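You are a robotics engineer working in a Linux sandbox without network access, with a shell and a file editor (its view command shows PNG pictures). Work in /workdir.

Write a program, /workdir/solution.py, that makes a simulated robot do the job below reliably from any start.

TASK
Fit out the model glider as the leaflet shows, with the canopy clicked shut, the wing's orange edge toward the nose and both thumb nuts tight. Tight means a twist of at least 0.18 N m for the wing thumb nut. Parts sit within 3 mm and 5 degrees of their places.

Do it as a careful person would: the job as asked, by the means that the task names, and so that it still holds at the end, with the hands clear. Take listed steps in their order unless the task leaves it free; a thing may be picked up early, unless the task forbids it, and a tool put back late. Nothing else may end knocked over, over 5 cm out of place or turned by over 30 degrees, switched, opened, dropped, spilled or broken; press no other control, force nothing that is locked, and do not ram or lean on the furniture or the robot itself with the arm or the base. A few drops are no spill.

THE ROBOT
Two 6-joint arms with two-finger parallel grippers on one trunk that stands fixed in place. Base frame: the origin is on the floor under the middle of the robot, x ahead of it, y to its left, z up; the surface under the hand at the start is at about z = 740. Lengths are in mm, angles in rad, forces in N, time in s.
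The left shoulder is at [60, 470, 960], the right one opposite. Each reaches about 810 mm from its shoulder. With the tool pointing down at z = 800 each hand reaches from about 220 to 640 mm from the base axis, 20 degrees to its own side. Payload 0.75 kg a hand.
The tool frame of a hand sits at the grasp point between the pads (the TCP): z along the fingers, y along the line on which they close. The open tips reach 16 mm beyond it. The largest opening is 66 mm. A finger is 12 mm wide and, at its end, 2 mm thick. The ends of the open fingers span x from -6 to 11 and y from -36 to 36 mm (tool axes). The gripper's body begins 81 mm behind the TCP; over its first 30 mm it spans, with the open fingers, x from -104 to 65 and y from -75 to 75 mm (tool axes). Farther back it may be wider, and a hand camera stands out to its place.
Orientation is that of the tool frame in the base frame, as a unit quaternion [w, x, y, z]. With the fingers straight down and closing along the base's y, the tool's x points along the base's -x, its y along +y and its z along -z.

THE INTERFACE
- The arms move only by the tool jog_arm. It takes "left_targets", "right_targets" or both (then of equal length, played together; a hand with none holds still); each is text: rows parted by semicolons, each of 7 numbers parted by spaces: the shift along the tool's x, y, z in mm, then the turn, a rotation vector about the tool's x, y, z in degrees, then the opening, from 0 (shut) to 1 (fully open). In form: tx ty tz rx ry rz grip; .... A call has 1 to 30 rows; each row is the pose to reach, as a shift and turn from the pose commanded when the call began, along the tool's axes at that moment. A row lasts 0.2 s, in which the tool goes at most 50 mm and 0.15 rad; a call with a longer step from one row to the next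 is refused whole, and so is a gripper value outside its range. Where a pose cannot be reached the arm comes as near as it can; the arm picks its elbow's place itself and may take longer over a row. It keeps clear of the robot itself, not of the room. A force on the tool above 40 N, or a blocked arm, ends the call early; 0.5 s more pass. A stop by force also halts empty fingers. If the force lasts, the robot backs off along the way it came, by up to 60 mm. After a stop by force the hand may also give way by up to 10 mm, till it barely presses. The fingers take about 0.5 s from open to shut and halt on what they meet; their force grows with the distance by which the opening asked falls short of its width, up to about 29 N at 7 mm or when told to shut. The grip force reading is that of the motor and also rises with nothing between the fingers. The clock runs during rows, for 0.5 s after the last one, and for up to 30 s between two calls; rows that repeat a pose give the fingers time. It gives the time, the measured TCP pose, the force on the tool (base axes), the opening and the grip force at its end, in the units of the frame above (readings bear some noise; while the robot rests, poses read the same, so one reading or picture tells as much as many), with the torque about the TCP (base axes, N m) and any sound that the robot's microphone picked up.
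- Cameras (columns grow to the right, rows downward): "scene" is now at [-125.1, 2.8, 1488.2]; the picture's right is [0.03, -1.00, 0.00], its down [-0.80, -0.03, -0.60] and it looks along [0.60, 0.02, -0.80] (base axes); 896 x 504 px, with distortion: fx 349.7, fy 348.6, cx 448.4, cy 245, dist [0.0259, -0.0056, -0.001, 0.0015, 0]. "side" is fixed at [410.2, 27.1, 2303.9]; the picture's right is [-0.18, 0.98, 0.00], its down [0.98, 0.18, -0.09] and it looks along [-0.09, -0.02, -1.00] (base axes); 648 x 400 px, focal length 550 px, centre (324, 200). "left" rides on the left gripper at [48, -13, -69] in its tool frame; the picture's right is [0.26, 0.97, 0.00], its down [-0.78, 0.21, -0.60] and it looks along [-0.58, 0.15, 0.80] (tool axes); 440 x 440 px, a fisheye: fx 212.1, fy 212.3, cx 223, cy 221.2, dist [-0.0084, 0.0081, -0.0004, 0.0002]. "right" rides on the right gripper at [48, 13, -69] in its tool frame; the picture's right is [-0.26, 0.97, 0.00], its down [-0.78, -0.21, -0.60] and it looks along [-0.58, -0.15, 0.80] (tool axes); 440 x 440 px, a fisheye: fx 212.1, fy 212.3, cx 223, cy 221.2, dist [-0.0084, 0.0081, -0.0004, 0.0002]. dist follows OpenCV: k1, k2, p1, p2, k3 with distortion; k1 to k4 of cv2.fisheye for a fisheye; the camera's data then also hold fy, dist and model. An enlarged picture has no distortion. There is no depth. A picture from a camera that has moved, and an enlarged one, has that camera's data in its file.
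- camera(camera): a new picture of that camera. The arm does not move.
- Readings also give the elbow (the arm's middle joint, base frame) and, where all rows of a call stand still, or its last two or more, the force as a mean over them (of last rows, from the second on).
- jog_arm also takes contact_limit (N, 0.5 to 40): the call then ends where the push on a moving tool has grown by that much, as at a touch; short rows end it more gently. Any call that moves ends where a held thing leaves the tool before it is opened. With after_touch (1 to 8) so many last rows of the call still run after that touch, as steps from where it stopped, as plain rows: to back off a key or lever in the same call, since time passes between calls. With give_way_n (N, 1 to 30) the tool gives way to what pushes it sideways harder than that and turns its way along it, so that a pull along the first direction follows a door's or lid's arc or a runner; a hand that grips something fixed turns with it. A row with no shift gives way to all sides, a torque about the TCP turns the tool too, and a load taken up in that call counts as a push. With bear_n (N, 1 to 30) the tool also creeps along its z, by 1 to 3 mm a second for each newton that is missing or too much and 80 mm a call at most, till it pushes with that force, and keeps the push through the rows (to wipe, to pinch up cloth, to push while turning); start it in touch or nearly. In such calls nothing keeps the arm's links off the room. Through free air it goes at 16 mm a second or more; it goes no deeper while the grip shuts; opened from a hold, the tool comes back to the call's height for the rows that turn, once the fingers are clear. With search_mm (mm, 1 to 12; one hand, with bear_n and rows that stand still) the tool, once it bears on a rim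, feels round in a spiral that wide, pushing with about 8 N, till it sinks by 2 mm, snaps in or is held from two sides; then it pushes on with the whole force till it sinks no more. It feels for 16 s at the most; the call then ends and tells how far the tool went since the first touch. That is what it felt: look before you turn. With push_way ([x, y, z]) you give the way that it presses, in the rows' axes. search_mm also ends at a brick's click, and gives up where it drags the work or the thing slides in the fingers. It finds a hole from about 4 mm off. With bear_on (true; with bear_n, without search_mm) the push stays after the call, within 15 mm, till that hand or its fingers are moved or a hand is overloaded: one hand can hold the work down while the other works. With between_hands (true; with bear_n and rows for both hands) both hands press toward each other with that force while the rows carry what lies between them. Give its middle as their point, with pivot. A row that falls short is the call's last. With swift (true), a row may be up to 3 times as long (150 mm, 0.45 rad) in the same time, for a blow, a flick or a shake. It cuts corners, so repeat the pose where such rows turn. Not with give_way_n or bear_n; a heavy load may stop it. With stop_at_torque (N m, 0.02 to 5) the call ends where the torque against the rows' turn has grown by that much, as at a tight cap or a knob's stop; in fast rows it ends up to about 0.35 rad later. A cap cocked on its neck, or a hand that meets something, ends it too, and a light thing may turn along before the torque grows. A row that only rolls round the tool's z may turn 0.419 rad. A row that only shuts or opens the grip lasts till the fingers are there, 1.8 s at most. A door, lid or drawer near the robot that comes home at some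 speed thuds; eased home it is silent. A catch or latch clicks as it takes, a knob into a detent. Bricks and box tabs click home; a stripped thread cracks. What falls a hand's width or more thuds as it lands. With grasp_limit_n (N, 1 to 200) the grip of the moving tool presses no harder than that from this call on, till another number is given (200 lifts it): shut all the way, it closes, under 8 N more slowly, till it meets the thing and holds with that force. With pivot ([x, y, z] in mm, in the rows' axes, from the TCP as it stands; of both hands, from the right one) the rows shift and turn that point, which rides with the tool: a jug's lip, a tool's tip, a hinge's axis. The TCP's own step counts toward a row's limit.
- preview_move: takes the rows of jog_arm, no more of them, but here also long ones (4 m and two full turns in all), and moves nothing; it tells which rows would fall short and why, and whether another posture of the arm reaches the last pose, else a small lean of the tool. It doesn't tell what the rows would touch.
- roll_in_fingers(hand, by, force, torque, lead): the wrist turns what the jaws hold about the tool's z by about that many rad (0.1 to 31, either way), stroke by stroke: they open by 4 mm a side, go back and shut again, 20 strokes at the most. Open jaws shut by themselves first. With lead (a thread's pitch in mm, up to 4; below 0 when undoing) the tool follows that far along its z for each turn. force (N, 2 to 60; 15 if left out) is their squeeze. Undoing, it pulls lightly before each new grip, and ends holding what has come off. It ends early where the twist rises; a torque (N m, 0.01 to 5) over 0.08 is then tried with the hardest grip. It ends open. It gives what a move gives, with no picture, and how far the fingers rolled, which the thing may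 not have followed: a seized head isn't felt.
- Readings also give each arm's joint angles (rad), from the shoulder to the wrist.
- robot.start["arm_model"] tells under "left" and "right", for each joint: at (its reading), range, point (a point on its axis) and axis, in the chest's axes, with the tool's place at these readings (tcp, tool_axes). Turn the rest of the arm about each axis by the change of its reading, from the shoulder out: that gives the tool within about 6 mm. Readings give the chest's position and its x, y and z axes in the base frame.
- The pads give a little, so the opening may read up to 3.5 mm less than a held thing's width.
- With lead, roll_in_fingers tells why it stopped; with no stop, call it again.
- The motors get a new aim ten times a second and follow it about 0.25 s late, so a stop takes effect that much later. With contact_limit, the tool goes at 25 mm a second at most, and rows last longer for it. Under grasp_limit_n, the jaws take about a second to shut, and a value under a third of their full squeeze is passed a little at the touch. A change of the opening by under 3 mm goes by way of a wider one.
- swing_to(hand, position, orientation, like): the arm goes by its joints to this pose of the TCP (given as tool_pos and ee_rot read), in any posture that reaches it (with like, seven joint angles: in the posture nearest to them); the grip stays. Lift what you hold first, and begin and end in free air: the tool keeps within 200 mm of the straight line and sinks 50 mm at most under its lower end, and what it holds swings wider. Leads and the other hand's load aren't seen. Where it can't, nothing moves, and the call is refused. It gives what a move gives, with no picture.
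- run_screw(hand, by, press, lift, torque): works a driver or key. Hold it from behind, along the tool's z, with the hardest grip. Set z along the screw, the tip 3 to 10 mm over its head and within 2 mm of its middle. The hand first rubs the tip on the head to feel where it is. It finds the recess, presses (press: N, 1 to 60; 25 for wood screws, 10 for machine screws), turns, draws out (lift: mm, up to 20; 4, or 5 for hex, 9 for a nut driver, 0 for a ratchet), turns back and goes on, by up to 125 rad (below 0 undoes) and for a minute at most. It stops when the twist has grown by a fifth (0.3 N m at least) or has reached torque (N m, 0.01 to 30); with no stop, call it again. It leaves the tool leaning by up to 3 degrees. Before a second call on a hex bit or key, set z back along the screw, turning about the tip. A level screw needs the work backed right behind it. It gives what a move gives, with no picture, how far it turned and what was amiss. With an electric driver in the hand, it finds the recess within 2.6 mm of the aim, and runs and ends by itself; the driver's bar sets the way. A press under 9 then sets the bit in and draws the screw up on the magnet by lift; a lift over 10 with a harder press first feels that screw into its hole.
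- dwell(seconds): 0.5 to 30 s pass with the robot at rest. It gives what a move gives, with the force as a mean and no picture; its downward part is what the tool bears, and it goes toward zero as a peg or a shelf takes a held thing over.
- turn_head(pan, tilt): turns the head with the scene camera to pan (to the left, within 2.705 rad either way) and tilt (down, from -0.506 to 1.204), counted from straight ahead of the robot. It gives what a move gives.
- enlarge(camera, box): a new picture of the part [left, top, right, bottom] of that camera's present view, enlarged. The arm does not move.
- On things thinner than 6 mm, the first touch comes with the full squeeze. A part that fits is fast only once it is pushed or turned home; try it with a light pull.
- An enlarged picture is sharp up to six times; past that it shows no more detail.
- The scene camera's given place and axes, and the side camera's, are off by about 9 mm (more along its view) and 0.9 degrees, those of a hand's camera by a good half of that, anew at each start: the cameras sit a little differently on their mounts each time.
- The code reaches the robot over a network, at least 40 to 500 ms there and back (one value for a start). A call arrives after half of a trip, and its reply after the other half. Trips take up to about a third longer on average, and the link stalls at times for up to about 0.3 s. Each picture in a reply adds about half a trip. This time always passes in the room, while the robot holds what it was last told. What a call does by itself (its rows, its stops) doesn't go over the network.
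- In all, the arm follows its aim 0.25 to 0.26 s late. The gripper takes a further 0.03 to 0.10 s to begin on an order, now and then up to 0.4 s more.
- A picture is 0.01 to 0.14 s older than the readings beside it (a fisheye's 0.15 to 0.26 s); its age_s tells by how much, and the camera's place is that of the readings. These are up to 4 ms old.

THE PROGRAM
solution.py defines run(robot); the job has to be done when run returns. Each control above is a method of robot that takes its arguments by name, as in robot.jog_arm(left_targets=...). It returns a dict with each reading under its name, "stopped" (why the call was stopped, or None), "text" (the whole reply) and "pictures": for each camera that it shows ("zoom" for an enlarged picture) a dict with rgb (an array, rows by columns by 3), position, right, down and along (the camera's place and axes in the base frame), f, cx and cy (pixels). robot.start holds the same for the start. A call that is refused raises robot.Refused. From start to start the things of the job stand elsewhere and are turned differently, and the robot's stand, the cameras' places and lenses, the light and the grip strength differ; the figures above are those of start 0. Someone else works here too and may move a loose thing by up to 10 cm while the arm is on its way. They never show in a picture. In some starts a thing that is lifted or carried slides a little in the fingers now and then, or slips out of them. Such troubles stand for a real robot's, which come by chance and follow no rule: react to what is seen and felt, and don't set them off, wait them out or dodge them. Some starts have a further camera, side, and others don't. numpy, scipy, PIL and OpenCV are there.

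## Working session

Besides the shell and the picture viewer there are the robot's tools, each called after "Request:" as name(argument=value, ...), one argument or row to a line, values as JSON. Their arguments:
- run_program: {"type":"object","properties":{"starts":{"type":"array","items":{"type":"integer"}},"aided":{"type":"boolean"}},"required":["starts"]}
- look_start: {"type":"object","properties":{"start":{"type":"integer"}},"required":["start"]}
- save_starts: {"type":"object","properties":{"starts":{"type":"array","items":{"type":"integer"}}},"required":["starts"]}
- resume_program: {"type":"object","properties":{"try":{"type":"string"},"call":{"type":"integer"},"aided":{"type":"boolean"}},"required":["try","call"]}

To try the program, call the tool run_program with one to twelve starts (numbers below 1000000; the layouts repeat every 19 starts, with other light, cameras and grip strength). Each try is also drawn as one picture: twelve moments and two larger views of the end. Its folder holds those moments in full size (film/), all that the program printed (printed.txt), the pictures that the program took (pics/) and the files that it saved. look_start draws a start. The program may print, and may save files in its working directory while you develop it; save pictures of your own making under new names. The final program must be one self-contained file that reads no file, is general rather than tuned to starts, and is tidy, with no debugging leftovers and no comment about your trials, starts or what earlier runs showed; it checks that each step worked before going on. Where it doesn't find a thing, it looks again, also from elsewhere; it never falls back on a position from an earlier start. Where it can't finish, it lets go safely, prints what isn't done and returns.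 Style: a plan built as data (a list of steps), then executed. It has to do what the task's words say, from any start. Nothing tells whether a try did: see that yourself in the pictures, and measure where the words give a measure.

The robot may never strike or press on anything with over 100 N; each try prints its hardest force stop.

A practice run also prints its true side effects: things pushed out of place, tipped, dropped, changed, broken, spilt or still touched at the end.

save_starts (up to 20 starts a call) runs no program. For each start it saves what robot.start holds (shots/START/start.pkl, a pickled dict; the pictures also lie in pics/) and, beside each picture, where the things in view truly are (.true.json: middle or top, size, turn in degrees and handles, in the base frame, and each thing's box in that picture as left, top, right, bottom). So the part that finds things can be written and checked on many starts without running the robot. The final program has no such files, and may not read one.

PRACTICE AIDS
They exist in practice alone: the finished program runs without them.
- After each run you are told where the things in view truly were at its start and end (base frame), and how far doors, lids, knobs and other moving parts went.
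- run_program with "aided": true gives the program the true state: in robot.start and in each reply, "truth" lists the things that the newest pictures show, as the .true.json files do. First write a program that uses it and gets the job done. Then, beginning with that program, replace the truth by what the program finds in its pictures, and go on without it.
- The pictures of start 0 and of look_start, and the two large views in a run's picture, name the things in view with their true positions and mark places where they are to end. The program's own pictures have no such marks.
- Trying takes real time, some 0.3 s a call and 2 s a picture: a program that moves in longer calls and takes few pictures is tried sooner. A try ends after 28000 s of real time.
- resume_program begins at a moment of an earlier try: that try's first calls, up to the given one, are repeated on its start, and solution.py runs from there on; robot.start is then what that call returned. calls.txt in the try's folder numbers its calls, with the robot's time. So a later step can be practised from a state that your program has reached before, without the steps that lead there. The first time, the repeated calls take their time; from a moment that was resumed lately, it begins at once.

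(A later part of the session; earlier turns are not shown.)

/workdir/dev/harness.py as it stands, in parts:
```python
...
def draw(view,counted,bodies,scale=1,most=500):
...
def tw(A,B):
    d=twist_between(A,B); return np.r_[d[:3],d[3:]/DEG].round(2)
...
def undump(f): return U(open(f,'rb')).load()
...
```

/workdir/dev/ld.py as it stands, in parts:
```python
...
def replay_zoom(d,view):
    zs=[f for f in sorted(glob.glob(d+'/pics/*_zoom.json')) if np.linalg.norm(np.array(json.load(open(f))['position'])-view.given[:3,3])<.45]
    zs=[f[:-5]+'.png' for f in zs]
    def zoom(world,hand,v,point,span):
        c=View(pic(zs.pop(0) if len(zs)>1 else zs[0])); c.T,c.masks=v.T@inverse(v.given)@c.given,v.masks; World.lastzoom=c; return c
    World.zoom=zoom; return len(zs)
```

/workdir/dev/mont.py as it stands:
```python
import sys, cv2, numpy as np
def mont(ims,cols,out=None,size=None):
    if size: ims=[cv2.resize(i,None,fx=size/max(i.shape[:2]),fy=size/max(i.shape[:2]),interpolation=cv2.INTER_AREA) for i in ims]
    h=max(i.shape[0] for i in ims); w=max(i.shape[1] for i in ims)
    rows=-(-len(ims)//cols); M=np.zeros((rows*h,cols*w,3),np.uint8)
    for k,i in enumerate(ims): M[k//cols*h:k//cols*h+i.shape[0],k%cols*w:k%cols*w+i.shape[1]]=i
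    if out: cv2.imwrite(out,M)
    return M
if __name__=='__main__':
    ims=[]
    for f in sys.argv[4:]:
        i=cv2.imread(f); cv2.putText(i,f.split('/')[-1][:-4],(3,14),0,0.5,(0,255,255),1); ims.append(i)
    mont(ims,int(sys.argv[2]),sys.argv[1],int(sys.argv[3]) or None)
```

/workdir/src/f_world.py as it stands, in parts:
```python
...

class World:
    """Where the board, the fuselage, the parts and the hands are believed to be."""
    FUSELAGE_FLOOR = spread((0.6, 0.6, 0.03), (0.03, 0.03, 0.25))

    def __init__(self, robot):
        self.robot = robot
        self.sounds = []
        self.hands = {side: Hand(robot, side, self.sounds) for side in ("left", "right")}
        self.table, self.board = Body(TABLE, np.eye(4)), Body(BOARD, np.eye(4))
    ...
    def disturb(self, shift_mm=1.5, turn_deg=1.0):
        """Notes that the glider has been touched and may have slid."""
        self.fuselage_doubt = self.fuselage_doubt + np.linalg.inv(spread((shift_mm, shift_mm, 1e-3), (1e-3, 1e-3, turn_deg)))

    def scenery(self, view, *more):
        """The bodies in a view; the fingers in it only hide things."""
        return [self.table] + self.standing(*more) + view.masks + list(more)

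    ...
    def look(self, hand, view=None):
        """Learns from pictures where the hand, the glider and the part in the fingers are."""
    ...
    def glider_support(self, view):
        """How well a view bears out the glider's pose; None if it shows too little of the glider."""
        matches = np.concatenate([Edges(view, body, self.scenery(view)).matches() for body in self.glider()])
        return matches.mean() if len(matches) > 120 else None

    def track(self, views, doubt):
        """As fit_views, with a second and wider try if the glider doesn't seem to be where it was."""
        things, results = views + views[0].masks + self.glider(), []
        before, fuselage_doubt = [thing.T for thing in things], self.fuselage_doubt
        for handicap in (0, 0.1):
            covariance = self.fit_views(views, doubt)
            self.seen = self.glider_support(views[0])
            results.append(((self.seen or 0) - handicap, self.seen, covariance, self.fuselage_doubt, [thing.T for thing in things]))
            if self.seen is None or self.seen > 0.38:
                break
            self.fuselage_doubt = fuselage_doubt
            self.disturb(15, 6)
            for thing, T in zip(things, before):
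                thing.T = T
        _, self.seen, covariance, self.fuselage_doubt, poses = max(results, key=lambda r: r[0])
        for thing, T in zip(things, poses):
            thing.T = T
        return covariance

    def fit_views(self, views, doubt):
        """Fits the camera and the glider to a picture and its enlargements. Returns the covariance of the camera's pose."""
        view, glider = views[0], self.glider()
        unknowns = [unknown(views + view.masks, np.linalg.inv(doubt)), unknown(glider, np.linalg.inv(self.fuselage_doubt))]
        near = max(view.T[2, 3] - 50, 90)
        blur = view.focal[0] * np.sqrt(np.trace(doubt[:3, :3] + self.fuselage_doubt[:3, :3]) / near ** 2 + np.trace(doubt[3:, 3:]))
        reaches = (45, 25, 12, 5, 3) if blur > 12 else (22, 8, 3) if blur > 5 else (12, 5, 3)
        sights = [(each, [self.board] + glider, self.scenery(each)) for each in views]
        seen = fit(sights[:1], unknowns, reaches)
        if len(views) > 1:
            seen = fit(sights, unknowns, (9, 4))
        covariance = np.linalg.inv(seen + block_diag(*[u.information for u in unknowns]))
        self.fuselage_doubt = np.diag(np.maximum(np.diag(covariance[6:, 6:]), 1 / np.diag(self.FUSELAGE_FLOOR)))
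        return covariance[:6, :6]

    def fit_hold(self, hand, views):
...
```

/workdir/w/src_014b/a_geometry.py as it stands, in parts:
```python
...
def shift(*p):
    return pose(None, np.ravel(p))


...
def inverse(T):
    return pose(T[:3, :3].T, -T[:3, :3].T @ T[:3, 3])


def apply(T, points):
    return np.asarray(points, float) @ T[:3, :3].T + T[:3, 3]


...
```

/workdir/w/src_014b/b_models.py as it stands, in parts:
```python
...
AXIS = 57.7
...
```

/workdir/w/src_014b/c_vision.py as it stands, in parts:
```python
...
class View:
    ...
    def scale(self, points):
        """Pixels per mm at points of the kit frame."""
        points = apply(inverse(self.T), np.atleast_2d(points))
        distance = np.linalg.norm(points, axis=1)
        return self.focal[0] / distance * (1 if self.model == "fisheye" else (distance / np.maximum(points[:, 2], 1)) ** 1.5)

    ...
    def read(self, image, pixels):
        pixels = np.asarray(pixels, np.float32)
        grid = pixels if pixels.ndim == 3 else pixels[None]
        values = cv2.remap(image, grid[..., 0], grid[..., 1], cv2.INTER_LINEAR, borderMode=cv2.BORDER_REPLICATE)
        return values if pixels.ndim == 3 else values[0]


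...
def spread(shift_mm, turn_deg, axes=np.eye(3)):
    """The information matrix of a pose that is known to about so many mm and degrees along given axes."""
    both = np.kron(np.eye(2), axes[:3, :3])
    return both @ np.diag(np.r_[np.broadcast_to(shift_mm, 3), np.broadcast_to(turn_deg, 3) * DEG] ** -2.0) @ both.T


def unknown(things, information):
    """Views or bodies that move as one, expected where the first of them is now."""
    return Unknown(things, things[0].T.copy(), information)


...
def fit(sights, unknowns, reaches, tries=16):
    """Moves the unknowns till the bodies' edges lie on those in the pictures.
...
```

```bash
cd /workdir; cat dev/harness.py dev/ld.py dev/mock.py dev/lg.sh dev/build.py; ls runs | tail -20
```

```text
import os, pickle, time, json, glob, sys, traceback
np.set_printoptions(precision=2,suppress=True,linewidth=250)
START=int(os.path.basename(os.getcwd()).split('start')[-1].split('_')[0]) if 'start' in os.path.basename(os.getcwd()) else 0
LOG=None; ROB=None
def log(*a):
    global LOG
    if LOG is None: LOG=open('log.txt','a',buffering=1)
    print('[%d %.0f]'%(ROB.n,ROB.t) if ROB else '',*[round(x,2) if isinstance(x,float) else x for x in a],file=LOG)
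class Rec:
    def __init__(s,robot,n=0):
        global ROB
        s.r=robot; s.start=robot.start; s.Refused=robot.Refused; s.n=n; s.t=0; s.calls=[]; ROB=s; s.wall=0
    def __getattr__(s,n):
        f=getattr(s.r,n)
        def g(**k):
            t=time.time(); s.n+=1; r=f(**k); s.wall+=time.time()-t; s.t=r.get('t',s.t); s.calls.append((s.n,n,k,{a:b for a,b in r.items() if a!='pictures'}))
            if r['stopped']: log('STOPPED',n,r['stopped'])
            for line in r['text'].split('\n'):
                if n not in('camera','enlarge') and not line.startswith(('t:','left','right','chest','head','stop')): log('TEXT',line[:400])
            return r
        return g
    def save(s): pickle.dump(s.calls,open('calls.pkl','wb'))
def draw(view,counted,bodies,scale=1,most=500):
    im=cv2.resize(view.rgb[...,::-1],None,fx=scale,fy=scale,interpolation=cv2.INTER_CUBIC)
    for b in counted:
        e=Edges(view,b,bodies,most)
        if not len(e.uv): continue
        t=e.matches()
        for u,tt in zip(e.uv,t):
            x,y=((u+.5)*scale).astype(int); im[y:y+1+(scale>1),x:x+1+(scale>1)]=(0,255,0) if tt>.3 else (255,0,255)
    return im
def tw(A,B):
    d=twist_between(A,B); return np.r_[d[:3],d[3:]/DEG].round(2)
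def _vget(s): d=dict(s.__dict__); d.pop('signal',None); d['rgb']=cv2.imencode('.png',d['rgb'])[1]; return d
def _vset(s,d): s.__dict__.update(d); s.rgb=cv2.imdecode(s.rgb,1); s.signal=cv2.GaussianBlur(s.rgb.astype(np.float32) @ CHANNELS.T, (0, 0), 0.6)
View.__getstate__=_vget; View.__setstate__=_vset
class P(pickle.Pickler):
    def persistent_id(s,o):
        if isinstance(o,Rec): return 'robot'
        if isinstance(o,Kind): return 'kind:'+[k for k,v in KINDS.items() if v is o][0]
        if isinstance(o,Shape):
            for k,v in KINDS.items():
                if v.shape is o: return 'shape:'+k
            for k in('TABLE','BOARD','FUSELAGE'):
                if globals()[k] is o: return 'g:'+k
        if isinstance(o,type) and globals().get(o.__name__) is o and o.__module__==World.__module__: return 'g:'+o.__name__
class U(pickle.Unpickler):
    def persistent_load(s,i):
        if i=='robot': return ROB
        a,b=i.split(':'); return globals()[b] if a=='g' else KINDS[b] if a=='kind' else KINDS[b].shape
def dump(o,f): P(open(f,'wb')).dump(o)
def undump(f): return U(open(f,'rb')).load()
NAMES={'nose ballast':'ballast','model battery':'battery','flight logger':'logger','canopy':'canopy','wing thumb nut':'nut','wingtip sensor':'sensor'}
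def true_things(K): return json.load(open(glob.glob(f'/workdir/shots/{K%19}/pics/*scene.true.json')[0]))['things']
def true_board(K): return np.array([x for x in true_things(K) if 'board' in x['name']][0]['centre'][:2]+[752.])
def true_parts(K):
    th=json.load(open(glob.glob(f'/workdir/shots/{K%19}/pics/*scene.true.json')[0]))['things']; B=[x for x in th if 'board' in x['name']][0]['centre']; out=[]
    for t in th:
        if t['name'] in NAMES:
            p=Part(NAMES[t['name']]); p.T=shift(np.array(t['centre'])-[B[0],B[1],752])@turn(Z,(t['yaw']+(30 if p.name=='sensor' else 90))*DEG)@shift(-p.kind.centre); p.tilt=t['tilt']; out.append(p)
    return out

# offline: src + harness in one namespace
import sys,glob,os
sys.path.insert(0,'/workdir/dev')
for f in sorted(glob.glob('/workdir/src/*.py'))+['/workdir/dev/harness.py']: exec(compile(open(f).read(),f,'exec'))
from mont import mont
def log(*a): print(*[round(x,2) if isinstance(x,float) else x for x in a])
def pic(f):
    d=json.load(open(f[:-4]+'.json')); d['rgb']=cv2.imread(f)[...,::-1].copy(); return d
def replay_zoom(d,view):
    zs=[f for f in sorted(glob.glob(d+'/pics/*_zoom.json')) if np.linalg.norm(np.array(json.load(open(f))['position'])-view.given[:3,3])<.45]
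    zs=[f[:-5]+'.png' for f in zs]
    def zoom(world,hand,v,point,span):
        c=View(pic(zs.pop(0) if len(zs)>1 else zs[0])); c.T,c.masks=v.T@inverse(v.given)@c.given,v.masks; World.lastzoom=c; return c
    World.zoom=zoom; return len(zs)
# dry run: ideal arm, flat rendered pictures, no contact
import sys,os,pickle; sys.path.insert(0,'/workdir'); K=int(sys.argv[1]); os.makedirs(f'/tmp/mock_start{K}',exist_ok=True); os.chdir(f'/tmp/mock_start{K}'); os.system('rm -rf log.txt ck')
from solution import *
import solution
class Mock:
    class Refused(Exception): pass
    def __init__(s):
        s.start=pickle.load(open(f'/workdir/shots/{K%19}/start.pkl','rb')); s.t=0; s.h={k:Hand(s,k,[]) for k in('left','right')}
        s.aim={k:h.aim for k,h in s.h.items()}; s.gap=dict(left=66.,right=66.); s.mount={k:inverse(h.read_pose)@View(s.start['pictures'][k]).given for k,h in s.h.items()}
        s.base=shift(-true_board(K)); s.parts=true_parts(K)+[Part(k,T) for k,T in HOLDERS.items()]; s.held={}; s.k=0; s.fus=Body(FUSELAGE,shift(10,0,0))
        for p in s.parts:
            if getattr(p,'tilt',0)>45: p.T=p.kind.resting(-Z if p.tilt>150 else Y if p.name=='sensor' else X,0.4,*p.middle()[:2],0 if (np.abs(p.middle()[:2])<BOARD_HALF).all() else -12)
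        if os.environ.get('NUT'): [p for p in s.parts if p.name=='nut'][0].T=s.fus.T@NUT_SEATS[0].T@shift(0,0,5); [p for p in s.parts if p.name=='wing'][0].T=s.fus.T@WING_SEAT.T; s.k=0
    def T(s,k): return forward(k,backward(k,s.aim[k])+SAG)[0]
    def H(s,k): return s.base@s.T(k)@TIP
    def reply(s):
        r=dict(stopped=None,heard='snap',text='t: 0',t=s.t,pictures={})
        for k in s.h: T=s.T(k); r.update({k+'_tool_pos':T[:3,3],k+'_ee_rot':np.roll(Rotation.from_matrix(T[:3,:3]).as_quat(),1),k+'_joint angles':np.insert(backward(k,T),2,0),k+'_finger_gap':s.gap[k],k+'_wrist_force':[0,0,0],k+'_wrist_torque':[0,0,0]})
        if getattr(s,'k',0)>4: r.update(left_wrist_torque=[0,0,.5],right_wrist_torque=[0,0,.5])
        return r
    def jog_arm(s,**k):
        for h in s.h:
            if h+'_targets' in k:
                rows=np.array([r.split() for r in k[h+'_targets'].split(';')],float); assert len(rows)<=30
                D=[np.eye(4)]+[screw(np.r_[r[:3],r[3:6]*DEG]) for r in rows]
                for a,b in zip(D,D[1:]): d=twist_between(a,b); assert np.linalg.norm(d[:3])<=50 and np.linalg.norm(d[3:5])<=.15 and np.linalg.norm(d[3:])<=.419,d
                want=rows[-1,6]*66; width=0
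                if h in s.held and want>s.gap[h]:
                    for q,_ in s.held[h][0]:
                        for seat in BLOCK_SEATS+[CANOPY_SEAT,NOSE_SEAT,TAILPLANE_SEAT,FIN_SEAT,WING_SEAT]+NUT_SEATS+SENSOR_SEATS:
                            G=s.fus.T@seat.T
                            if seat.name==q.name and np.linalg.norm(apply(q.T,q.kind.centre)-apply(G,q.kind.centre))<20:
                                q.out=max(getattr(q,'out',6.5)-1.3,0) if q.name=='nut' else 0; q.T=G@shift(0,0,q.out)
                    del s.held[h]; s.k=0
                if h not in s.held and want<1 and s.gap[h]>5:
                    for p in s.parts+[s.fus]:
                        ys=[y for y in np.arange(-33,33,.5) if p.shape.depth_inside(apply(inverse(p.T)@s.H(h),[(0,y,-1.0)]),0.01)>0]
                        if ys: s.held[h]=([(q,inverse(s.H(h))@q.T) for q in ([p] if p is not s.fus else [])],np.ptp(ys)); break
                s.aim[h]=s.aim[h]@D[-1]; s.gap[h]=s.held[h][1] if h in s.held else want; s.t+=.2*len(rows)+.7
                if h in s.held:
                    for q,D in s.held[h][0]: q.T=s.H(h)@D
        r=s.reply()
        if 'stop_at_torque' in k:
            s.k=5*any(getattr(q,'out',9)<1.3 for v in s.held.values() for q,_ in v[0])
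            if s.k>4: r['stopped']='torque'; r.update(left_wrist_torque=[0,0,.5],right_wrist_torque=[0,0,.5])
        return r
    def render(s,p):
        v=View(p); v.T=s.base@v.given; g=np.mgrid[0:440,0:440][::-1].reshape(2,-1).T
        bodies=[Body(TABLE,np.eye(4)),Body(BOARD,np.eye(4)),s.fus]+s.parts+[Body(finger_pair(s.gap[k],FINGER,*KNUCKLE),s.H(k)) for k in s.h]
        h=cast(v.T[:3,3],v.rays(g),bodies); c=np.where(np.isnan(h.colour),np.where(h.body[:,None]<0,90,120),h.colour)*(0.75+0.25*(h.normal@unit(np.array([-.3,.2,1]))))[:,None]
        p['rgb']=cv2.GaussianBlur(c.reshape(440,440,3).astype(np.float32),(0,0),.8).clip(0,255).astype(np.uint8); return p
    def pic(s,camera):
        p=dict(s.start['pictures'][camera])
        if camera in s.h: T=s.T(camera)@s.mount[camera]; p.update(position=T[:3,3],right=T[:3,0],down=T[:3,1],along=T[:3,2])
        return p
    def camera(s,camera): p=s.pic(camera); return dict(stopped=None,text='',pictures={camera:s.render(p) if camera in s.h else p})
    def enlarge(s,camera,box):
        p=s.pic(camera)
        if camera in s.h:
            v=View(p); v.T=np.eye(4); r=v.rays(np.array(box).reshape(2,2)); r=r[:,:2]/r[:,2:]; f=440/np.ptp(r,axis=0).max(); c=220-f*r.mean(0)
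            p={k:p[k] for k in('rgb','position','right','down','along')}; p.update(f=f,cx=c[0],cy=c[1]); p=s.render(p)
        return dict(stopped=None,text='',pictures={'zoom':p})
    def __getattr__(s,n): return lambda **k:s.reply()
run(Mock())
#!/bin/bash
grep -v -E "TEXT stop" /workdir/runs/$1/log.txt | sed -E 's/ +/ /g; s/; the commanded pose is now the measured one/; CMD=M/; s/jog_arm stopped in //; s/ \(the readings are from after the stop\)//; s/np.float64//g'
import glob,sys
text='\n\n'.join(open(f).read().rstrip('\n')+'\n' for f in sorted(glob.glob('/workdir/src/*.py')))
for f in sys.argv[1:]: text+='\n\n'+open(f).read()
open('/workdir/solution.py','w').write(text)
013_start14
013_start19
013_start3
013_start4
013_start6
013_start7
013_start8
013_start9
014_start38
014_start40
014_start42
014_start43
014_start44
014_start47
014_start48
014_start49
014_start51
014_start52
014_start53
014_start55
```

View /workdir/start0/pics/000_scene.png

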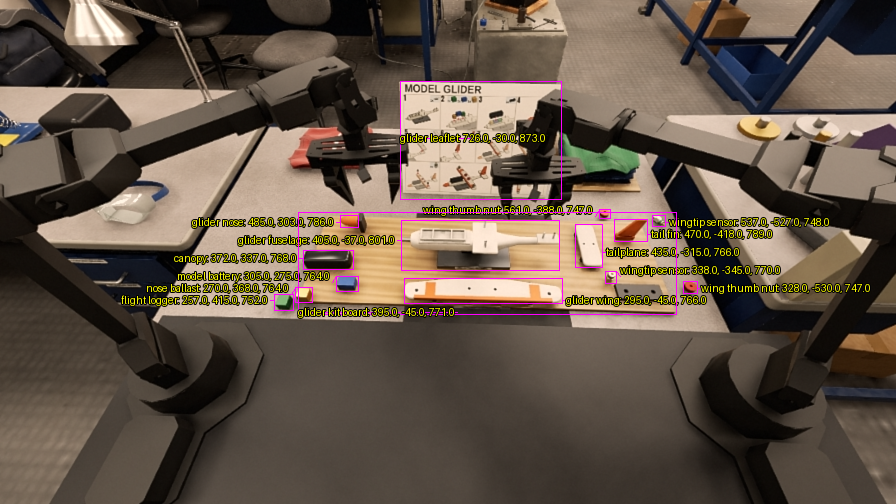

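```bash
cd /workdir; for r in 38 40 42 43 44 47 48 49 51 52 53 55; do echo "--- $r"; dev/lg.sh 014_start$r | grep -E "TROUBLE|TIME UP|wall" | cut -c1-150 | head -12; done
```

```text
--- 38
[737 1419] TROUBLE Trouble('no hand can bring the sensor to its place')
[744 1438] TROUBLE Trouble('no hand can bring the sensor to its place')
[750 1448] TROUBLE Trouble('no hand can bring the sensor to its place')
[757 1462] wall 2726.56 2501.46 170.2
--- 40
[272 393] TROUBLE Trouble("the canopy isn't in its place")
[283 414] TROUBLE Trouble('no hand can bring the canopy to its place')
[291 437] TROUBLE Trouble('no hand can bring the canopy to its place')
[298 449] wall 930.97 759.46 112.43
--- 42
[802 1471] wall 2801.8 2584.13 164.11
--- 43
[191 341] TROUBLE Trouble("the nut won't go into its place")
[339 602] TROUBLE Trouble('the fingers missed the nut')
[432 768] TROUBLE Trouble('the fingers missed the nut')
[489 878] TROUBLE Trouble('the fingers missed the nut')
[497 895] wall 1835.88 1732.56 81.93
--- 44
[800 1417] wall 2881.65 2651.8 177.87
--- 47
[783 1606] wall 2833.65 2682.74 125.27
--- 48
[485 805] TROUBLE Trouble('no hand can bring the nut to its place')
[492 821] TROUBLE Trouble('no hand can bring the nut to its place')
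[498 828] TROUBLE Trouble('no hand can bring the nut to its place')
[505 839] wall 1821.06 1660.12 118.95
--- 49
[694 1238] TROUBLE Trouble('the right hand was stopped on its way')
[776 1424] TROUBLE Trouble("can't find the sensor")
[851 1599] TROUBLE Trouble("can't find the sensor")
[859 1616] wall 3137.82 2773.0 305.86
--- 51
[207 344] TROUBLE Trouble('no hand can bring the nose to its place')
[215 361] TROUBLE Trouble('no hand can bring the nose to its place')
[221 368] TROUBLE Trouble('no hand can bring the nose to its place')
[228 381] wall 800.6 635.82 108.8
--- 52
[806 1399] TROUBLE Trouble('no hand can bring the sensor to its place')
[812 1410] TROUBLE Trouble('no hand can bring the sensor to its place')
[1015 1721] TROUBLE Trouble("the canopy isn't in its place")
[1027 1732] TROUBLE Trouble('no hand can bring the canopy to its place')
[1033 1745] TROUBLE Trouble("can't find the glider")
[1033 1745] TROUBLE Trouble('no hand can bring the canopy to its place')
[1040 1768] wall 3139.01 2900.07 198.51
--- 53
[8 9] TROUBLE Trouble("the kit's board isn't in sight")
[16 20] TROUBLE Trouble("the kit's board isn't in sight")
[24 30] TROUBLE Trouble("the kit's board isn't in sight")
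[24 30] TROUBLE Traceback (most recent call last):
[24 30] wall 75.51 51.81 10.35
--- 55
[696 1305] TROUBLE Trouble('no hand can bring the sensor to its place')
[703 1318] TROUBLE Trouble('no hand can bring the sensor to its place')
[709 1328] TROUBLE Trouble('no hand can bring the sensor to its place')
[716 1342] wall 2756.93 2532.52 171.26
```

```bash
cd /workdir; dev/lg.sh 014_start55 | sed -n '/push the nose/,/still shut/p' | cut -c1-170
```

```text
[184 300] ===== push the nose onto its peg
[184 300] plan_route nose 0.0 left z [-.00 -.00 -1.00] w 32 stage None
[186 304] see l d [0.2 0.1 0 0 -0.1 0] fus [0.1 -0.4 0.1] sup None
[187 304] confirm nose True [90 348 33.9] up[.00 -1.00 .00] 0.89
[189 308] creep l [-0.5 -0.4 -1.6 0.7 0.2 -0.3] [-5.2 2.6 2.6]
[191 310] see l d [0.1 -0.1 0 0 0 0] fus [0.1 -0.4 0.1] sup None
[192 312] creep l [0.2 -1.4 -0.7 0.4 0.1 -0.2] [-5.6 2.6 1.8]
[193 313] creep l [1.1 -0.1 -0.8 0.7 -0.3 0.2] [1 -0.3 1.7]
[194 314] creep l [-0.1 -0.4 -1 0.6 0 0.1] [1.7 -1.4 2]
[195 316] grip 0.0 30.8 [89.7 334.8 30.8]
[197 319] pick_up nose True gap 30.8 [0.1 0.4 -6.6]
[200 323] see l d [-0.3 0.1 0 0 0.1 0] fus [0.1 -0.5 0] sup 0.63 hold [-1 -0.9 0.6 -0.4 -0.1 -0.9] 0.8
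[200 323] look [-1.4 -15.4 31.8] rot [-0.5 -0.4 -1.1] F [0.5 -1 3.2]
[202 328] see r d [-1.4 0.7 1.8 0.2 0.1 0.2] fus [0.3 -0.3 -0.1] sup 0.67
[204 332] creep r [-0.1 0.4 6.6 0.1 0.1 0.1] [0.6 -2.1 12.6]
[205 334] push r 4.0 [10.2 -4.6 78.5] [-2 -4.6 16]
[206 336] push r 4.0 [10.8 -4.1 78.6] [-2 -4.6 19]
[206 336] press_on right [10.8 -4.1 78.6] z [-.19 .34 -.92] [-2 -4.6 19]
[208 338] creep l [-0.1 -0.9 0.4 0.1 0.8 -0.1] [-8.5 5.7 1.5]
[210 338] see l d [-0.1 0 0 0 0 0] fus [0.3 0.2 -0.1] sup 0.66 hold [0.1 0 0 0 0.1 -0.1] 0.78
[210 338] look [1.2 -0.4 27.5] rot [0.2 1 0] F [-8.5 5.7 1.5]
[211 341] creep l [2.3 1.1 1 0.7 0.1 0.5] [-4.2 5.5 0.5]
[212 342] creep l [0.8 -0.6 0.9 0.3 0.6 0.1] [0.2 0.1 1]
[213 343] creep l [0.8 -0.6 0.8 0.3 0.6 0.1] [-0.1 -0.4 2.8]
[214 344] creep l [0.2 0 0.3 0.3 0.6 0.1] [3 -1.7 1.9]
[214 344] line_up [0.3 -0.2 26] rot [0.3 0.6 0.1] F [3 -1.7 1.9]
[215 347] creep l [-1.3 3.9 -0.8 0.1 0.4 0.4] [-1.3 4 3.4]
[216 349] push l 4.0 [10.5 208 53.5] [-9.1 11.5 3.4]
[216 349] try_mouth [-0.6 0.7 22.4] rot [0.2 0.4 0.7] F [-9.1 11.5 3.4]
[218 349] see l d [-0.1 -0.1 0.1 0 0 0] fus [0.2 0.4 -0.2] sup 0.62 hold [-0.1 0 0.1 0 0.1 0.1] 0.82
[218 349] look [0.3 1 23.1] rot [0.3 0.6 0.9] F [-9.1 11.5 3.4]
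[219 354] STOPPED row 3 (left hand): it sank and bears again, or is held from two sides; CMD=M
[219 354] TEXT the left tool went since the first touch: [0.1, -7.9, -1.1]
[219 354] feel_for_mouth [-1.1 1.8 14.8] rot [1.4 0.4 0.9] F [-8.1 11.4 4.5]
[221 354] see l d [0 0 -0.1 0 0 0] fus [0.3 0.5 -0.1] sup 0.49 hold [-0.2 0.5 2.7 -11.5 -0.5 -0.2] 0.69
[221 354] look [0.1 -0.5 15.6] rot [-10 0.1 0.7] F [-8.1 11.4 4.5]
[222 358] push l 10.0 [11.1 199.7 52.5] [-10.7 12.4 2.1]
[223 360] push l 10.0 [15.9 195.6 52.9] [-9.8 14.6 3.1]
[224 362] push l 9.99 [21.1 187.1 53.1] [-8.5 14.7 2.3]
[225 364] push l 1.46 [20.7 187.1 53.1] [-9.6 15.6 4]
[226 365] push l 7.0 [21.5 179.6 53.1] [-8.5 15 2.2]
[228 365] see l d [-0.1 -0.1 0 0 0 0] fus [4.3 2 -2.6] sup 0.24 hold [0.1 0 0.1 0.2 0.1 0.1] 0.76
[228 365] look [1.1 -1 -7.1] rot [-8.7 0.1 4.4] F [-8.5 15 2.2]
[229 370] push_home [0 -1.2 -8.4] rot [-8.8 0.1 4.2] F [-1.2 1.7 1.5]
[230 371] grip 54.8 54.8 [22.3 178.8 53.1]
[232 374] grip 66.0 65.9 [21.4 179.8 95.9]
[235 380] grip 66.0 65.6 [10.7 -1.4 146.1]
[236 380] see l d [-0.1 0 0.2 0 0 0] fus [1.5 -5.9 -3.7] sup 0.37
[237 380] measure_seating nose sup 0.77 out -0.3 beside 0.3 turned 1.9
[237 380] ===== see that the canopy is still shut
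```

```bash
cd /workdir; for r in runs/01[234]_start*; do r=${r#runs/}; x=$(dev/lg.sh $r | sed -n '/push the nose/,/still shut/p' | grep -E "\] (try_mouth|feel_for|push_home|measure_seating nose|back_off|look)" | sed -E 's/^\[[0-9 ]*\] //; s/ F \[.*//' | cut -c1-70 | tail -n +3 | tr '\n' '|'); [ -n "$x" ] && echo "$r: $x"; done
```

```text
014_start38: try_mouth [1.1 -0.8 18.4] rot [-1.6 -0.3 0.4]|look [0 -0.7 18.8] rot [-1.7 -0.1 0.5]|look [0.2 -0.2 -0.2] rot [-0.7 -0.1 0.3]|push_home [0.8 -0.4 -1] rot [-0.8 -0.4 0.2]|measure_seating nose sup 0.88 out 0.3 beside 0.1 turned 0.7|
014_start42: try_mouth [1.6 -0.4 19.8] rot [-0.6 -0.5 0.3]|look [-0.3 -0.7 19.4] rot [-0.6 -0.5 0.5]|look [-0.1 0.1 0.2] rot [-0.2 -0.2 0.6]|push_home [1.5 0.3 1] rot [-0.2 -0.1 0.6]|measure_seating nose sup 0.89 out 0.2 beside 0.3 turned 0.5|
014_start44: try_mouth [1.1 2.8 26.1] rot [-0.1 0.2 0.4]|look [1 3 24] rot [-0.1 0.1 0.3]|feel_for_mouth [0.6 -0.8 6.2] rot [1.3 -0.4 1.3]|look [0.1 -0.8 4.5] rot [0.6 -0.5 1.4]|look [0.5 -0.1 0.6] rot [1.5 -0.1 2.9]|push_home [0.5 0.1 2.3] rot [1.7 0 2.9]|measure_seating nose sup 0.90 out 0.2 beside 0.1 turned 0.3|
014_start48: try_mouth [0.1 -0.9 20.5] rot [-0.1 0.2 0.4]|look [0.1 -1 18.7] rot [-0.1 0.2 0.5]|look [0 -0.1 0.1] rot [0.2 0.5 1]|push_home [0.4 0.2 1.5] rot [0.4 0.4 0.9]|measure_seating nose sup 0.92 out 0.2 beside 0.2 turned 0.2|
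014_start49: try_mouth [0.6 0.4 23.6] rot [-0.8 1.1 0.4]|look [0.8 0.5 22.9] rot [-0.8 1.1 0.8]|feel_for_mouth [1.1 -0.4 0.9] rot [-0.4 0.7 0.9]|look [0.5 0.3 0.3] rot [0.1 0.7 1.1]|look [0.4 -0.6 0.2] rot [0.5 1.1 0.6]|push_home [-1.8 -0.3 1] rot [0.5 1 0.6]|measure_seating nose sup 0.84 out 0.3 beside 0.1 turned 0.7|
014_start55: try_mouth [-0.6 0.7 22.4] rot [0.2 0.4 0.7]|look [0.3 1 23.1] rot [0.3 0.6 0.9]|feel_for_mouth [-1.1 1.8 14.8] rot [1.4 0.4 0.9]|look [0.1 -0.5 15.6] rot [-10 0.1 0.7]|look [1.1 -1 -7.1] rot [-8.7 0.1 4.4]|push_home [0 -1.2 -8.4] rot [-8.8 0.1 4.2]|measure_seating nose sup 0.77 out -0.3 beside 0.3 turned 1.9|grep: /workdir/runs/012_start0/log.txt: No such file or directory
grep: /workdir/runs/012_start3/log.txt: No such file or directory
grep: /workdir/runs/012_start8/log.txt: No such file or directory
```

```bash
cd /workdir; for r in runs/013_start*; do r=${r#runs/}; x=$(dev/lg.sh $r | sed -n '/=.*nose/,/=.*tail/p' | grep -E "\] (try_mouth|feel_for|push_home|measure_seating nose|back_off|look)" | sed -E 's/^\[[0-9 ]*\] //; s/ F \[.*//' | cut -c1-70 | tail -n +3 | head -14| tr '\n' '|'); [ -n "$x" ] && echo "$r: $x"; done; python3 w/sv.py 014_start55 218 221 228 236; cat w/sv.py
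```

```text
013_start8: look [-0.1 -0.9 23.3] rot [-1.1 -0.5 -0.1]|feel_for_mouth [0.6 -1.8 14.2] rot [-0.3 -0.5 1]|look [0.2 -0.3 15.7] rot [4.2 -0.4 0.9]|look [0 1 0.7] rot [2.2 0 2.4]|push_home [1.1 0.8 -1.4] rot [2 0 2.3]|measure_seating nose sup 0.88 out 0.4 beside 0.2 turned 0.5|
013_start9: look [0 0.4 22.7] rot [0.4 0.1 0.1]|feel_for_mouth [-2.8 1 -3.8] rot [3 1.4 2.8]|look [0 0 0.3] rot [-0.2 1.2 1.1]|look [-0.3 0.4 0.2] rot [0.1 1.2 1.3]|push_home [0.8 0.4 -1.9] rot [0.1 1 1]|measure_seating nose sup 0.92 out -0.3 beside 0.1 turned 0.3|
# draws seen-pickles: python3 w/sv.py run n1 n2 ...
exec(open('/workdir/dev/ld.py').read())
run=sys.argv[1]; ims=[]
for n in sys.argv[2:]:
    w,side,view,z=undump(f'/workdir/runs/{run}/ck/seen{int(n):04d}.pkl'); h=w.hands[side]
    for v in [view]+([z] if z else []):
        if h.holding: v.masks=v.masks[:2]
        held=[h.holding] if h.holding else []
        im=draw(v,[w.board]+w.glider()+held,w.scenery(v,*held),1 if v.rgb.shape[0]>500 else 2); im=cv2.resize(im,(640,640),interpolation=cv2.INTER_AREA); cv2.putText(im,n,(5,20),0,.7,(0,255,255),2); ims.append(im)
mont(ims,3 if len(ims) in (3,5,6,9) else 2 if len(ims)<5 else 4,'/workdir/w/m.png')
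```

View /workdir/w/m.png

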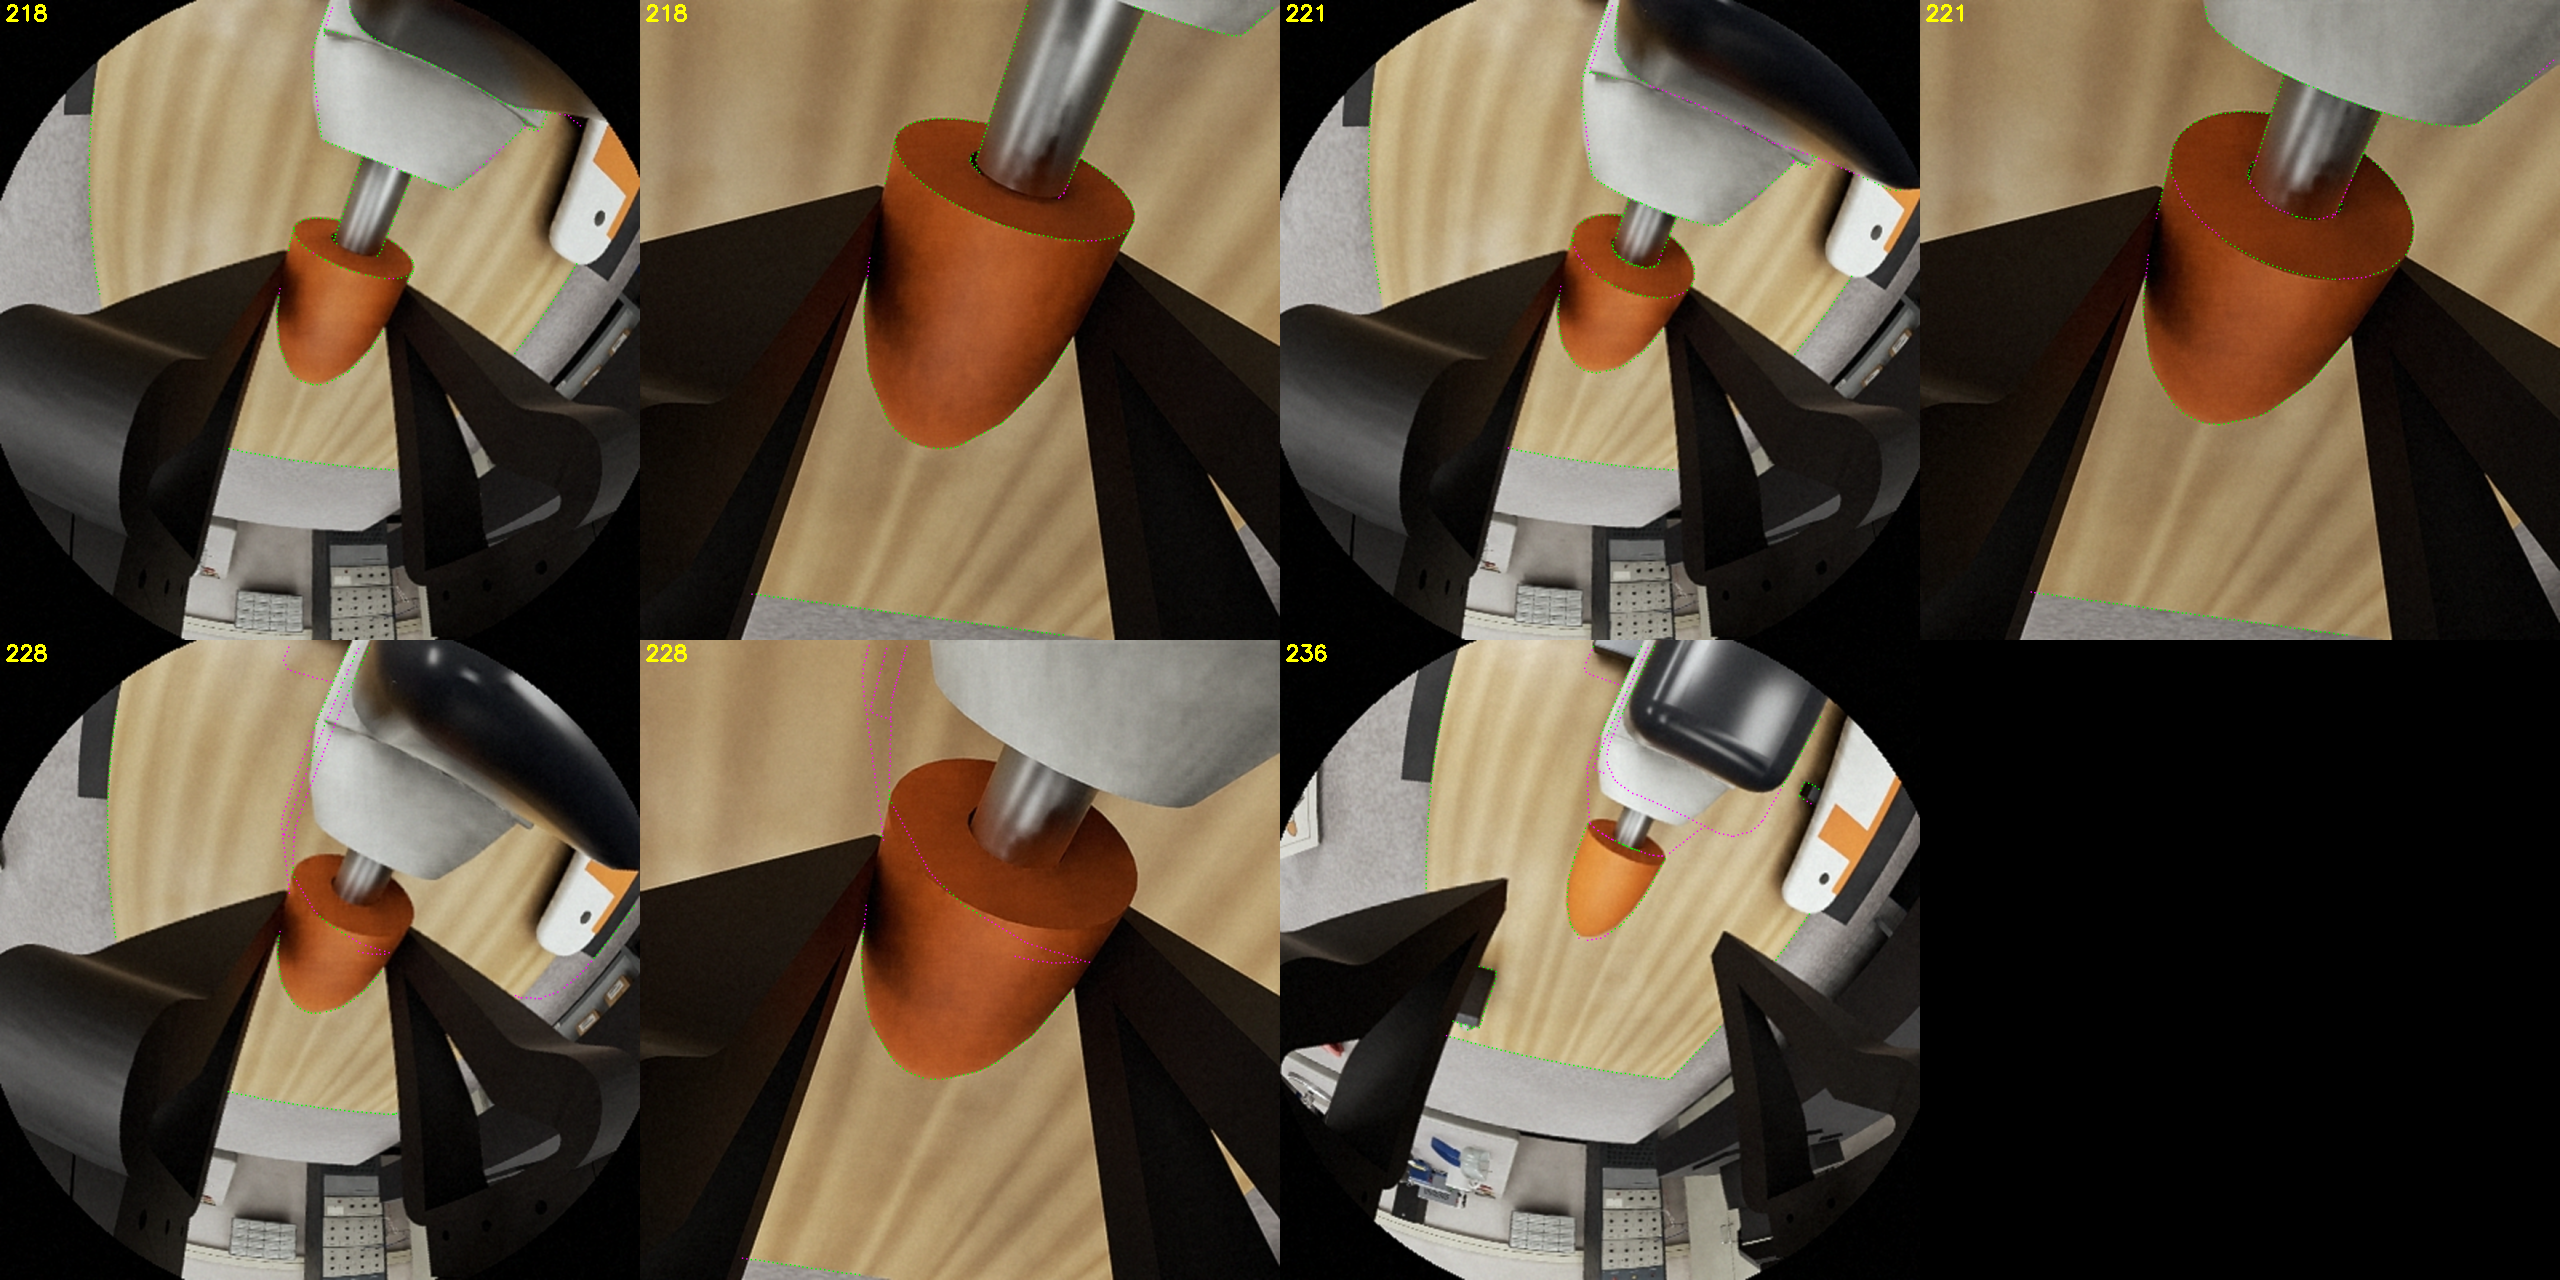

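```bash
cd /workdir; for r in runs/014_start*; do r=${r#runs/}; dev/lg.sh $r | awk -v r=$r '/=====/{step=$0; sub(/.*===== /,"",step)} /\] see /{for(i=1;i<=NF;i++) if($i=="sup" && $(i+1)!="None") print r, $1, $(i+1), step}'; done > w/sups.txt; wc -l w/sups.txt; python3 - <<'E'
import numpy as np
L=[l.split(None,3) for l in open('/workdir/w/sups.txt')]
s=np.array([float(l[2]) for l in L]); print(np.histogram(s,np.arange(0,1,.05))[0])
import collections
d=collections.defaultdict(list)
for l in L: d[l[3].strip()].append(float(l[2]))
for k,v in d.items(): print(k,len(v),np.percentile(v,[0,5,50,95]).round(2))
print([(l[0][9:],l[1][1:],l[2]) for l in L if float(l[2])<.46])
E
```

```text
968 w/sups.txt
[  0   1   0   0   2   3   2   5  36  75 129 269 204 199  28  12   2   1
   0]
find the kit 36 [0.46 0.5  0.58 0.69]
see where the parts lie 14 [0.49 0.5  0.57 0.62]
put the ballast in its pocket 46 [0.45 0.47 0.55 0.61]
put the battery in its pocket 57 [0.39 0.44 0.56 0.61]
put the logger in its pocket 56 [0.46 0.49 0.58 0.64]
click the canopy shut 34 [0.5  0.51 0.62 0.72]
push the nose onto its peg 42 [0.24 0.47 0.64 0.76]
put the tailplane on its pins 37 [0.58 0.6  0.67 0.71]
push the fin on 42 [0.28 0.57 0.64 0.72]
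put the wing on its studs 64 [0.35 0.45 0.61 0.69]
put the far thumb nut on 80 [0.08 0.45 0.65 0.74]
tighten the far thumb nut 151 [0.39 0.44 0.6  0.69]
put the near thumb nut on 60 [0.29 0.48 0.62 0.7 ]
tighten the near thumb nut 100 [0.41 0.43 0.57 0.66]
put the far wingtip sensor in 61 [0.38 0.46 0.63 0.76]
put the near wingtip sensor in 74 [0.21 0.48 0.57 0.68]
bring the far wingtip within reach 3 [0.49 0.5  0.6  0.63]
see that the canopy is shut at the end 11 [0.38 0.39 0.43 0.52]
[('38', '309', '0.45'), ('40', '99', '0.39'), ('40', '123', '0.45'), ('42', '553', '0.29'), ('43', '56', '0.4'), ('43', '200', '0.31'), ('43', '256', '0.43'), ('43', '264', '0.44'), ('43', '398', '0.42'), ('44', '280', '0.28'), ('44', '327', '0.35'), ('44', '754', '0.41'), ('44', '758', '0.21'), ('47', '664', '0.45'), ('48', '306', '0.43'), ('48', '343', '0.45'), ('49', '46', '0.45'), ('49', '52', '0.45'), ('49', '82', '0.43'), ('49', '88', '0.41'), ('49', '91', '0.44'), ('49', '98', '0.44'), ('49', '355', '0.45'), ('49', '684', '0.43'), ('52', '93', '0.29'), ('52', '98', '0.08'), ('52', '407', '0.45'), ('52', '429', '0.42'), ('52', '439', '0.42'), ('52', '449', '0.44'), ('52', '458', '0.4'), ('52', '466', '0.39'), ('52', '474', '0.44'), ('52', '489', '0.43'), ('52', '540', '0.44'), ('52', '549', '0.41'), ('52', '559', '0.43'), ('52', '567', '0.44'), ('52', '577', '0.45'), ('52', '587', '0.43'), ('52', '607', '0.43'), ('52', '617', '0.45'), ('52', '624', '0.42'), ('52', '632', '0.41'), ('52', '639', '0.44'), ('52', '646', '0.44'), ('52', '666', '0.44'), ('52', '676', '0.45'), ('52', '683', '0.44'), ('52', '844', '0.43'), ('52', '848', '0.38'), ('52', '981', '0.41'), ('52', '994', '0.42'), ('52', '997', '0.43'), ('52', '1011', '0.4'), ('52', '1021', '0.44'), ('52', '1033', '0.38'), ('52', '1039',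 '0.42'), ('55', '228', '0.24'), ('55', '236', '0.37')]
```

```bash
cd /workdir; python3 - <<'E'
import re
s=open('src/f_world.py').read()
a=s.index('    def track(self'); b=s.index('    def fit_views(self')
s=s[:a]+'''    def move_glider(self, T):
        """Takes the fuselage to be at a new pose, with all that is fitted to it."""
        motion = T @ inverse(self.fuselage.T)
        for body in self.glider():
            body.T = motion @ body.T

    def relocate(self, view, span, spacing):
        """Searches round the glider's place for one that suits a view clearly better. Tells whether there is one."""
        glider, before = self.glider(), self.fuselage.T
        results = [(self.seen + 0.07, before)]
        reach = np.clip(0.6 * spacing * view.scale(apply(before, (0, 0, AXIS)))[0], 14, 35)
        for x, y in itertools.product(np.arange(-span, span + 1, spacing), repeat=2):
            self.move_glider(shift(x, y, 0) @ before)
            doubt = spread((0.6 * spacing, 0.6 * spacing, 0.03), (0.03, 0.03, 5 + spacing / 7))
            fit([(view, glider, self.scenery(view))], [unknown(glider, doubt)], (reach, 0.4 * reach, 4), 4)
            results.append((self.glider_support(view) or 0, self.fuselage.T))
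        best = max(results, key=lambda r: r[0])[1]
        self.move_glider(best)
        return best is not before

    def track(self, views, doubt):
        """As fit_views, with a search if the glider doesn't seem to be where it was."""
        cameras = views + views[0].masks
        before = [camera.T for camera in cameras]
        covariance = self.fit_views(views, doubt)
        if self.seen is not None and self.seen < WELL_SEEN and self.relocate(views[0], 16, 16):
            for camera, T in zip(cameras, before):
                camera.T = T
            self.disturb(2, 1)
            covariance = self.fit_views(views, doubt)
        return covariance

'''+s[b:]
s=s.replace('''        return covariance[:6, :6]
''','''        self.seen = self.glider_support(view)
        return covariance[:6, :6]
''')
s=s.replace('''class World:''','''WELL_SEEN = 0.42


class World:''')
open('src/f_world.py','w').write(s)
E
cat > w/t1.py <<'E'
exec(open('/workdir/dev/ld.py').read())
for run,n in [(55,228),(55,236),(42,553),(43,200),(44,280),(44,327),(44,758),(52,93),(52,98),(52,848),(40,99),(43,56)]:
    d=f'/workdir/runs/014_start{run}'
    fs=[f for f in (f'{d}/ck/look{k:04d}.pkl' for k in (n,n-1)) if os.path.exists(f)]
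    w,side,view=undump(fs[0]); h=w.hands[side]; replay_zoom(d,view)
    w0=undump(f'{d}/ck/seen{n:04d}.pkl')[0]
    t=time.time(); f0=w.fuselage.T; w.look(h,view)
    print(run,n,'before',tw(shift(10,0,0),f0)[[0,1,5]],'old',tw(shift(10,0,0),w0.fuselage.T)[[0,1,5]],round(w0.seen,2),'new',tw(shift(10,0,0),w.fuselage.T)[[0,1,5]],round(w.seen,2),'%.1fs'%(time.time()-t))
E
python3 w/t1.py
```

```text
55 228 before [ 0.31  0.49 -0.14] old [ 4.26  2.01 -2.63] 0.24 new [-12.87  18.31  -2.09] 0.13 3.3s
55 236 before [ 4.26  2.01 -2.63] old [ 1.5  -5.92 -3.66] 0.37 new [  2.61 -18.36  -2.91] 0.48 2.6s
42 553 before [-5.64 -1.92 -3.75] old [-5.66 -1.93 -3.76] 0.29 new [-5.66 -1.93 -3.76] 0.29 1.3s
43 200 before [ 1.59 -0.32  0.86] old [ 1.67 -0.05  0.86] 0.31 new [ 1.33  0.31 -0.36] 0.41 1.9s
44 280 before [ 3.64 -5.86 -1.82] old [ 3.65 -5.86 -1.82] 0.28 new [ 3.65 -5.86 -1.82] 0.28 2.3s
44 327 before [ 4.5  -5.63 -1.76] old [ 4.23 -5.47 -1.72] 0.35 new [ 4.23 -5.47 -1.72] 0.35 2.4s
44 758 before [-3.51 -8.42 -4.89] old [-3.51 -8.37 -4.88] 0.21 new [-3.51 -8.37 -4.88] 0.21 3.5s
52 93 before [ 0.02 -1.61  0.43] old [ 0.04 -1.39  0.45] 0.29 new [ 0.04 -1.39  0.45] 0.29 2.0s
52 98 before [ 0.04 -1.39  0.45] old [ 0.01 -1.34  0.44] 0.08 new [ 0.01 -1.34  0.44] 0.08 1.7s
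52 848 before [ 15.43 -11.48  11.37] old [ 15.42 -11.46  11.35] 0.38 new [ 15.42 -11.46  11.35] 0.38 2.8s
40 99 before [ 0.15 -0.28  0.02] old [ 0.09 -0.17  0.1 ] 0.39 new [ 0.09 -0.17  0.1 ] 0.39 1.2s
43 56 before [ 0.97 -0.56 -0.24] old [ 1.46 -0.5  -0.22] 0.4 new [ 1.46 -0.5  -0.22] 0.4 1.3s
```

```bash
cd /workdir; cat > w/sv2.py <<'E'
# python3 w/sv2.py run:n ...   (full views only, small)
exec(open('/workdir/dev/ld.py').read())
ims=[]
for a in sys.argv[1:]:
    run,n=a.split(':'); zz=n.endswith('z'); n=n.rstrip('z')
    run=run if '_' in run else '014_start'+run
    w,side,view,z=undump(f'/workdir/runs/{run}/ck/seen{int(n):04d}.pkl'); h=w.hands[side]
    v=z if zz else view
    if h.holding: v.masks=v.masks[:2]
    held=[h.holding] if h.holding else []
    im=draw(v,[w.board]+w.glider()+held,w.scenery(v,*held),1); im=cv2.resize(im,(440,440),interpolation=cv2.INTER_AREA); cv2.putText(im,a[-8:],(5,20),0,.6,(0,255,255),2); ims.append(im)
mont(ims,3 if len(ims) in (3,5,6,9) else 2 if len(ims)<5 else 4,'/workdir/w/m.png')
E
python3 w/sv2.py 42:553 43:200 44:280 44:327 44:758 52:98
```

```text
(no output)
```

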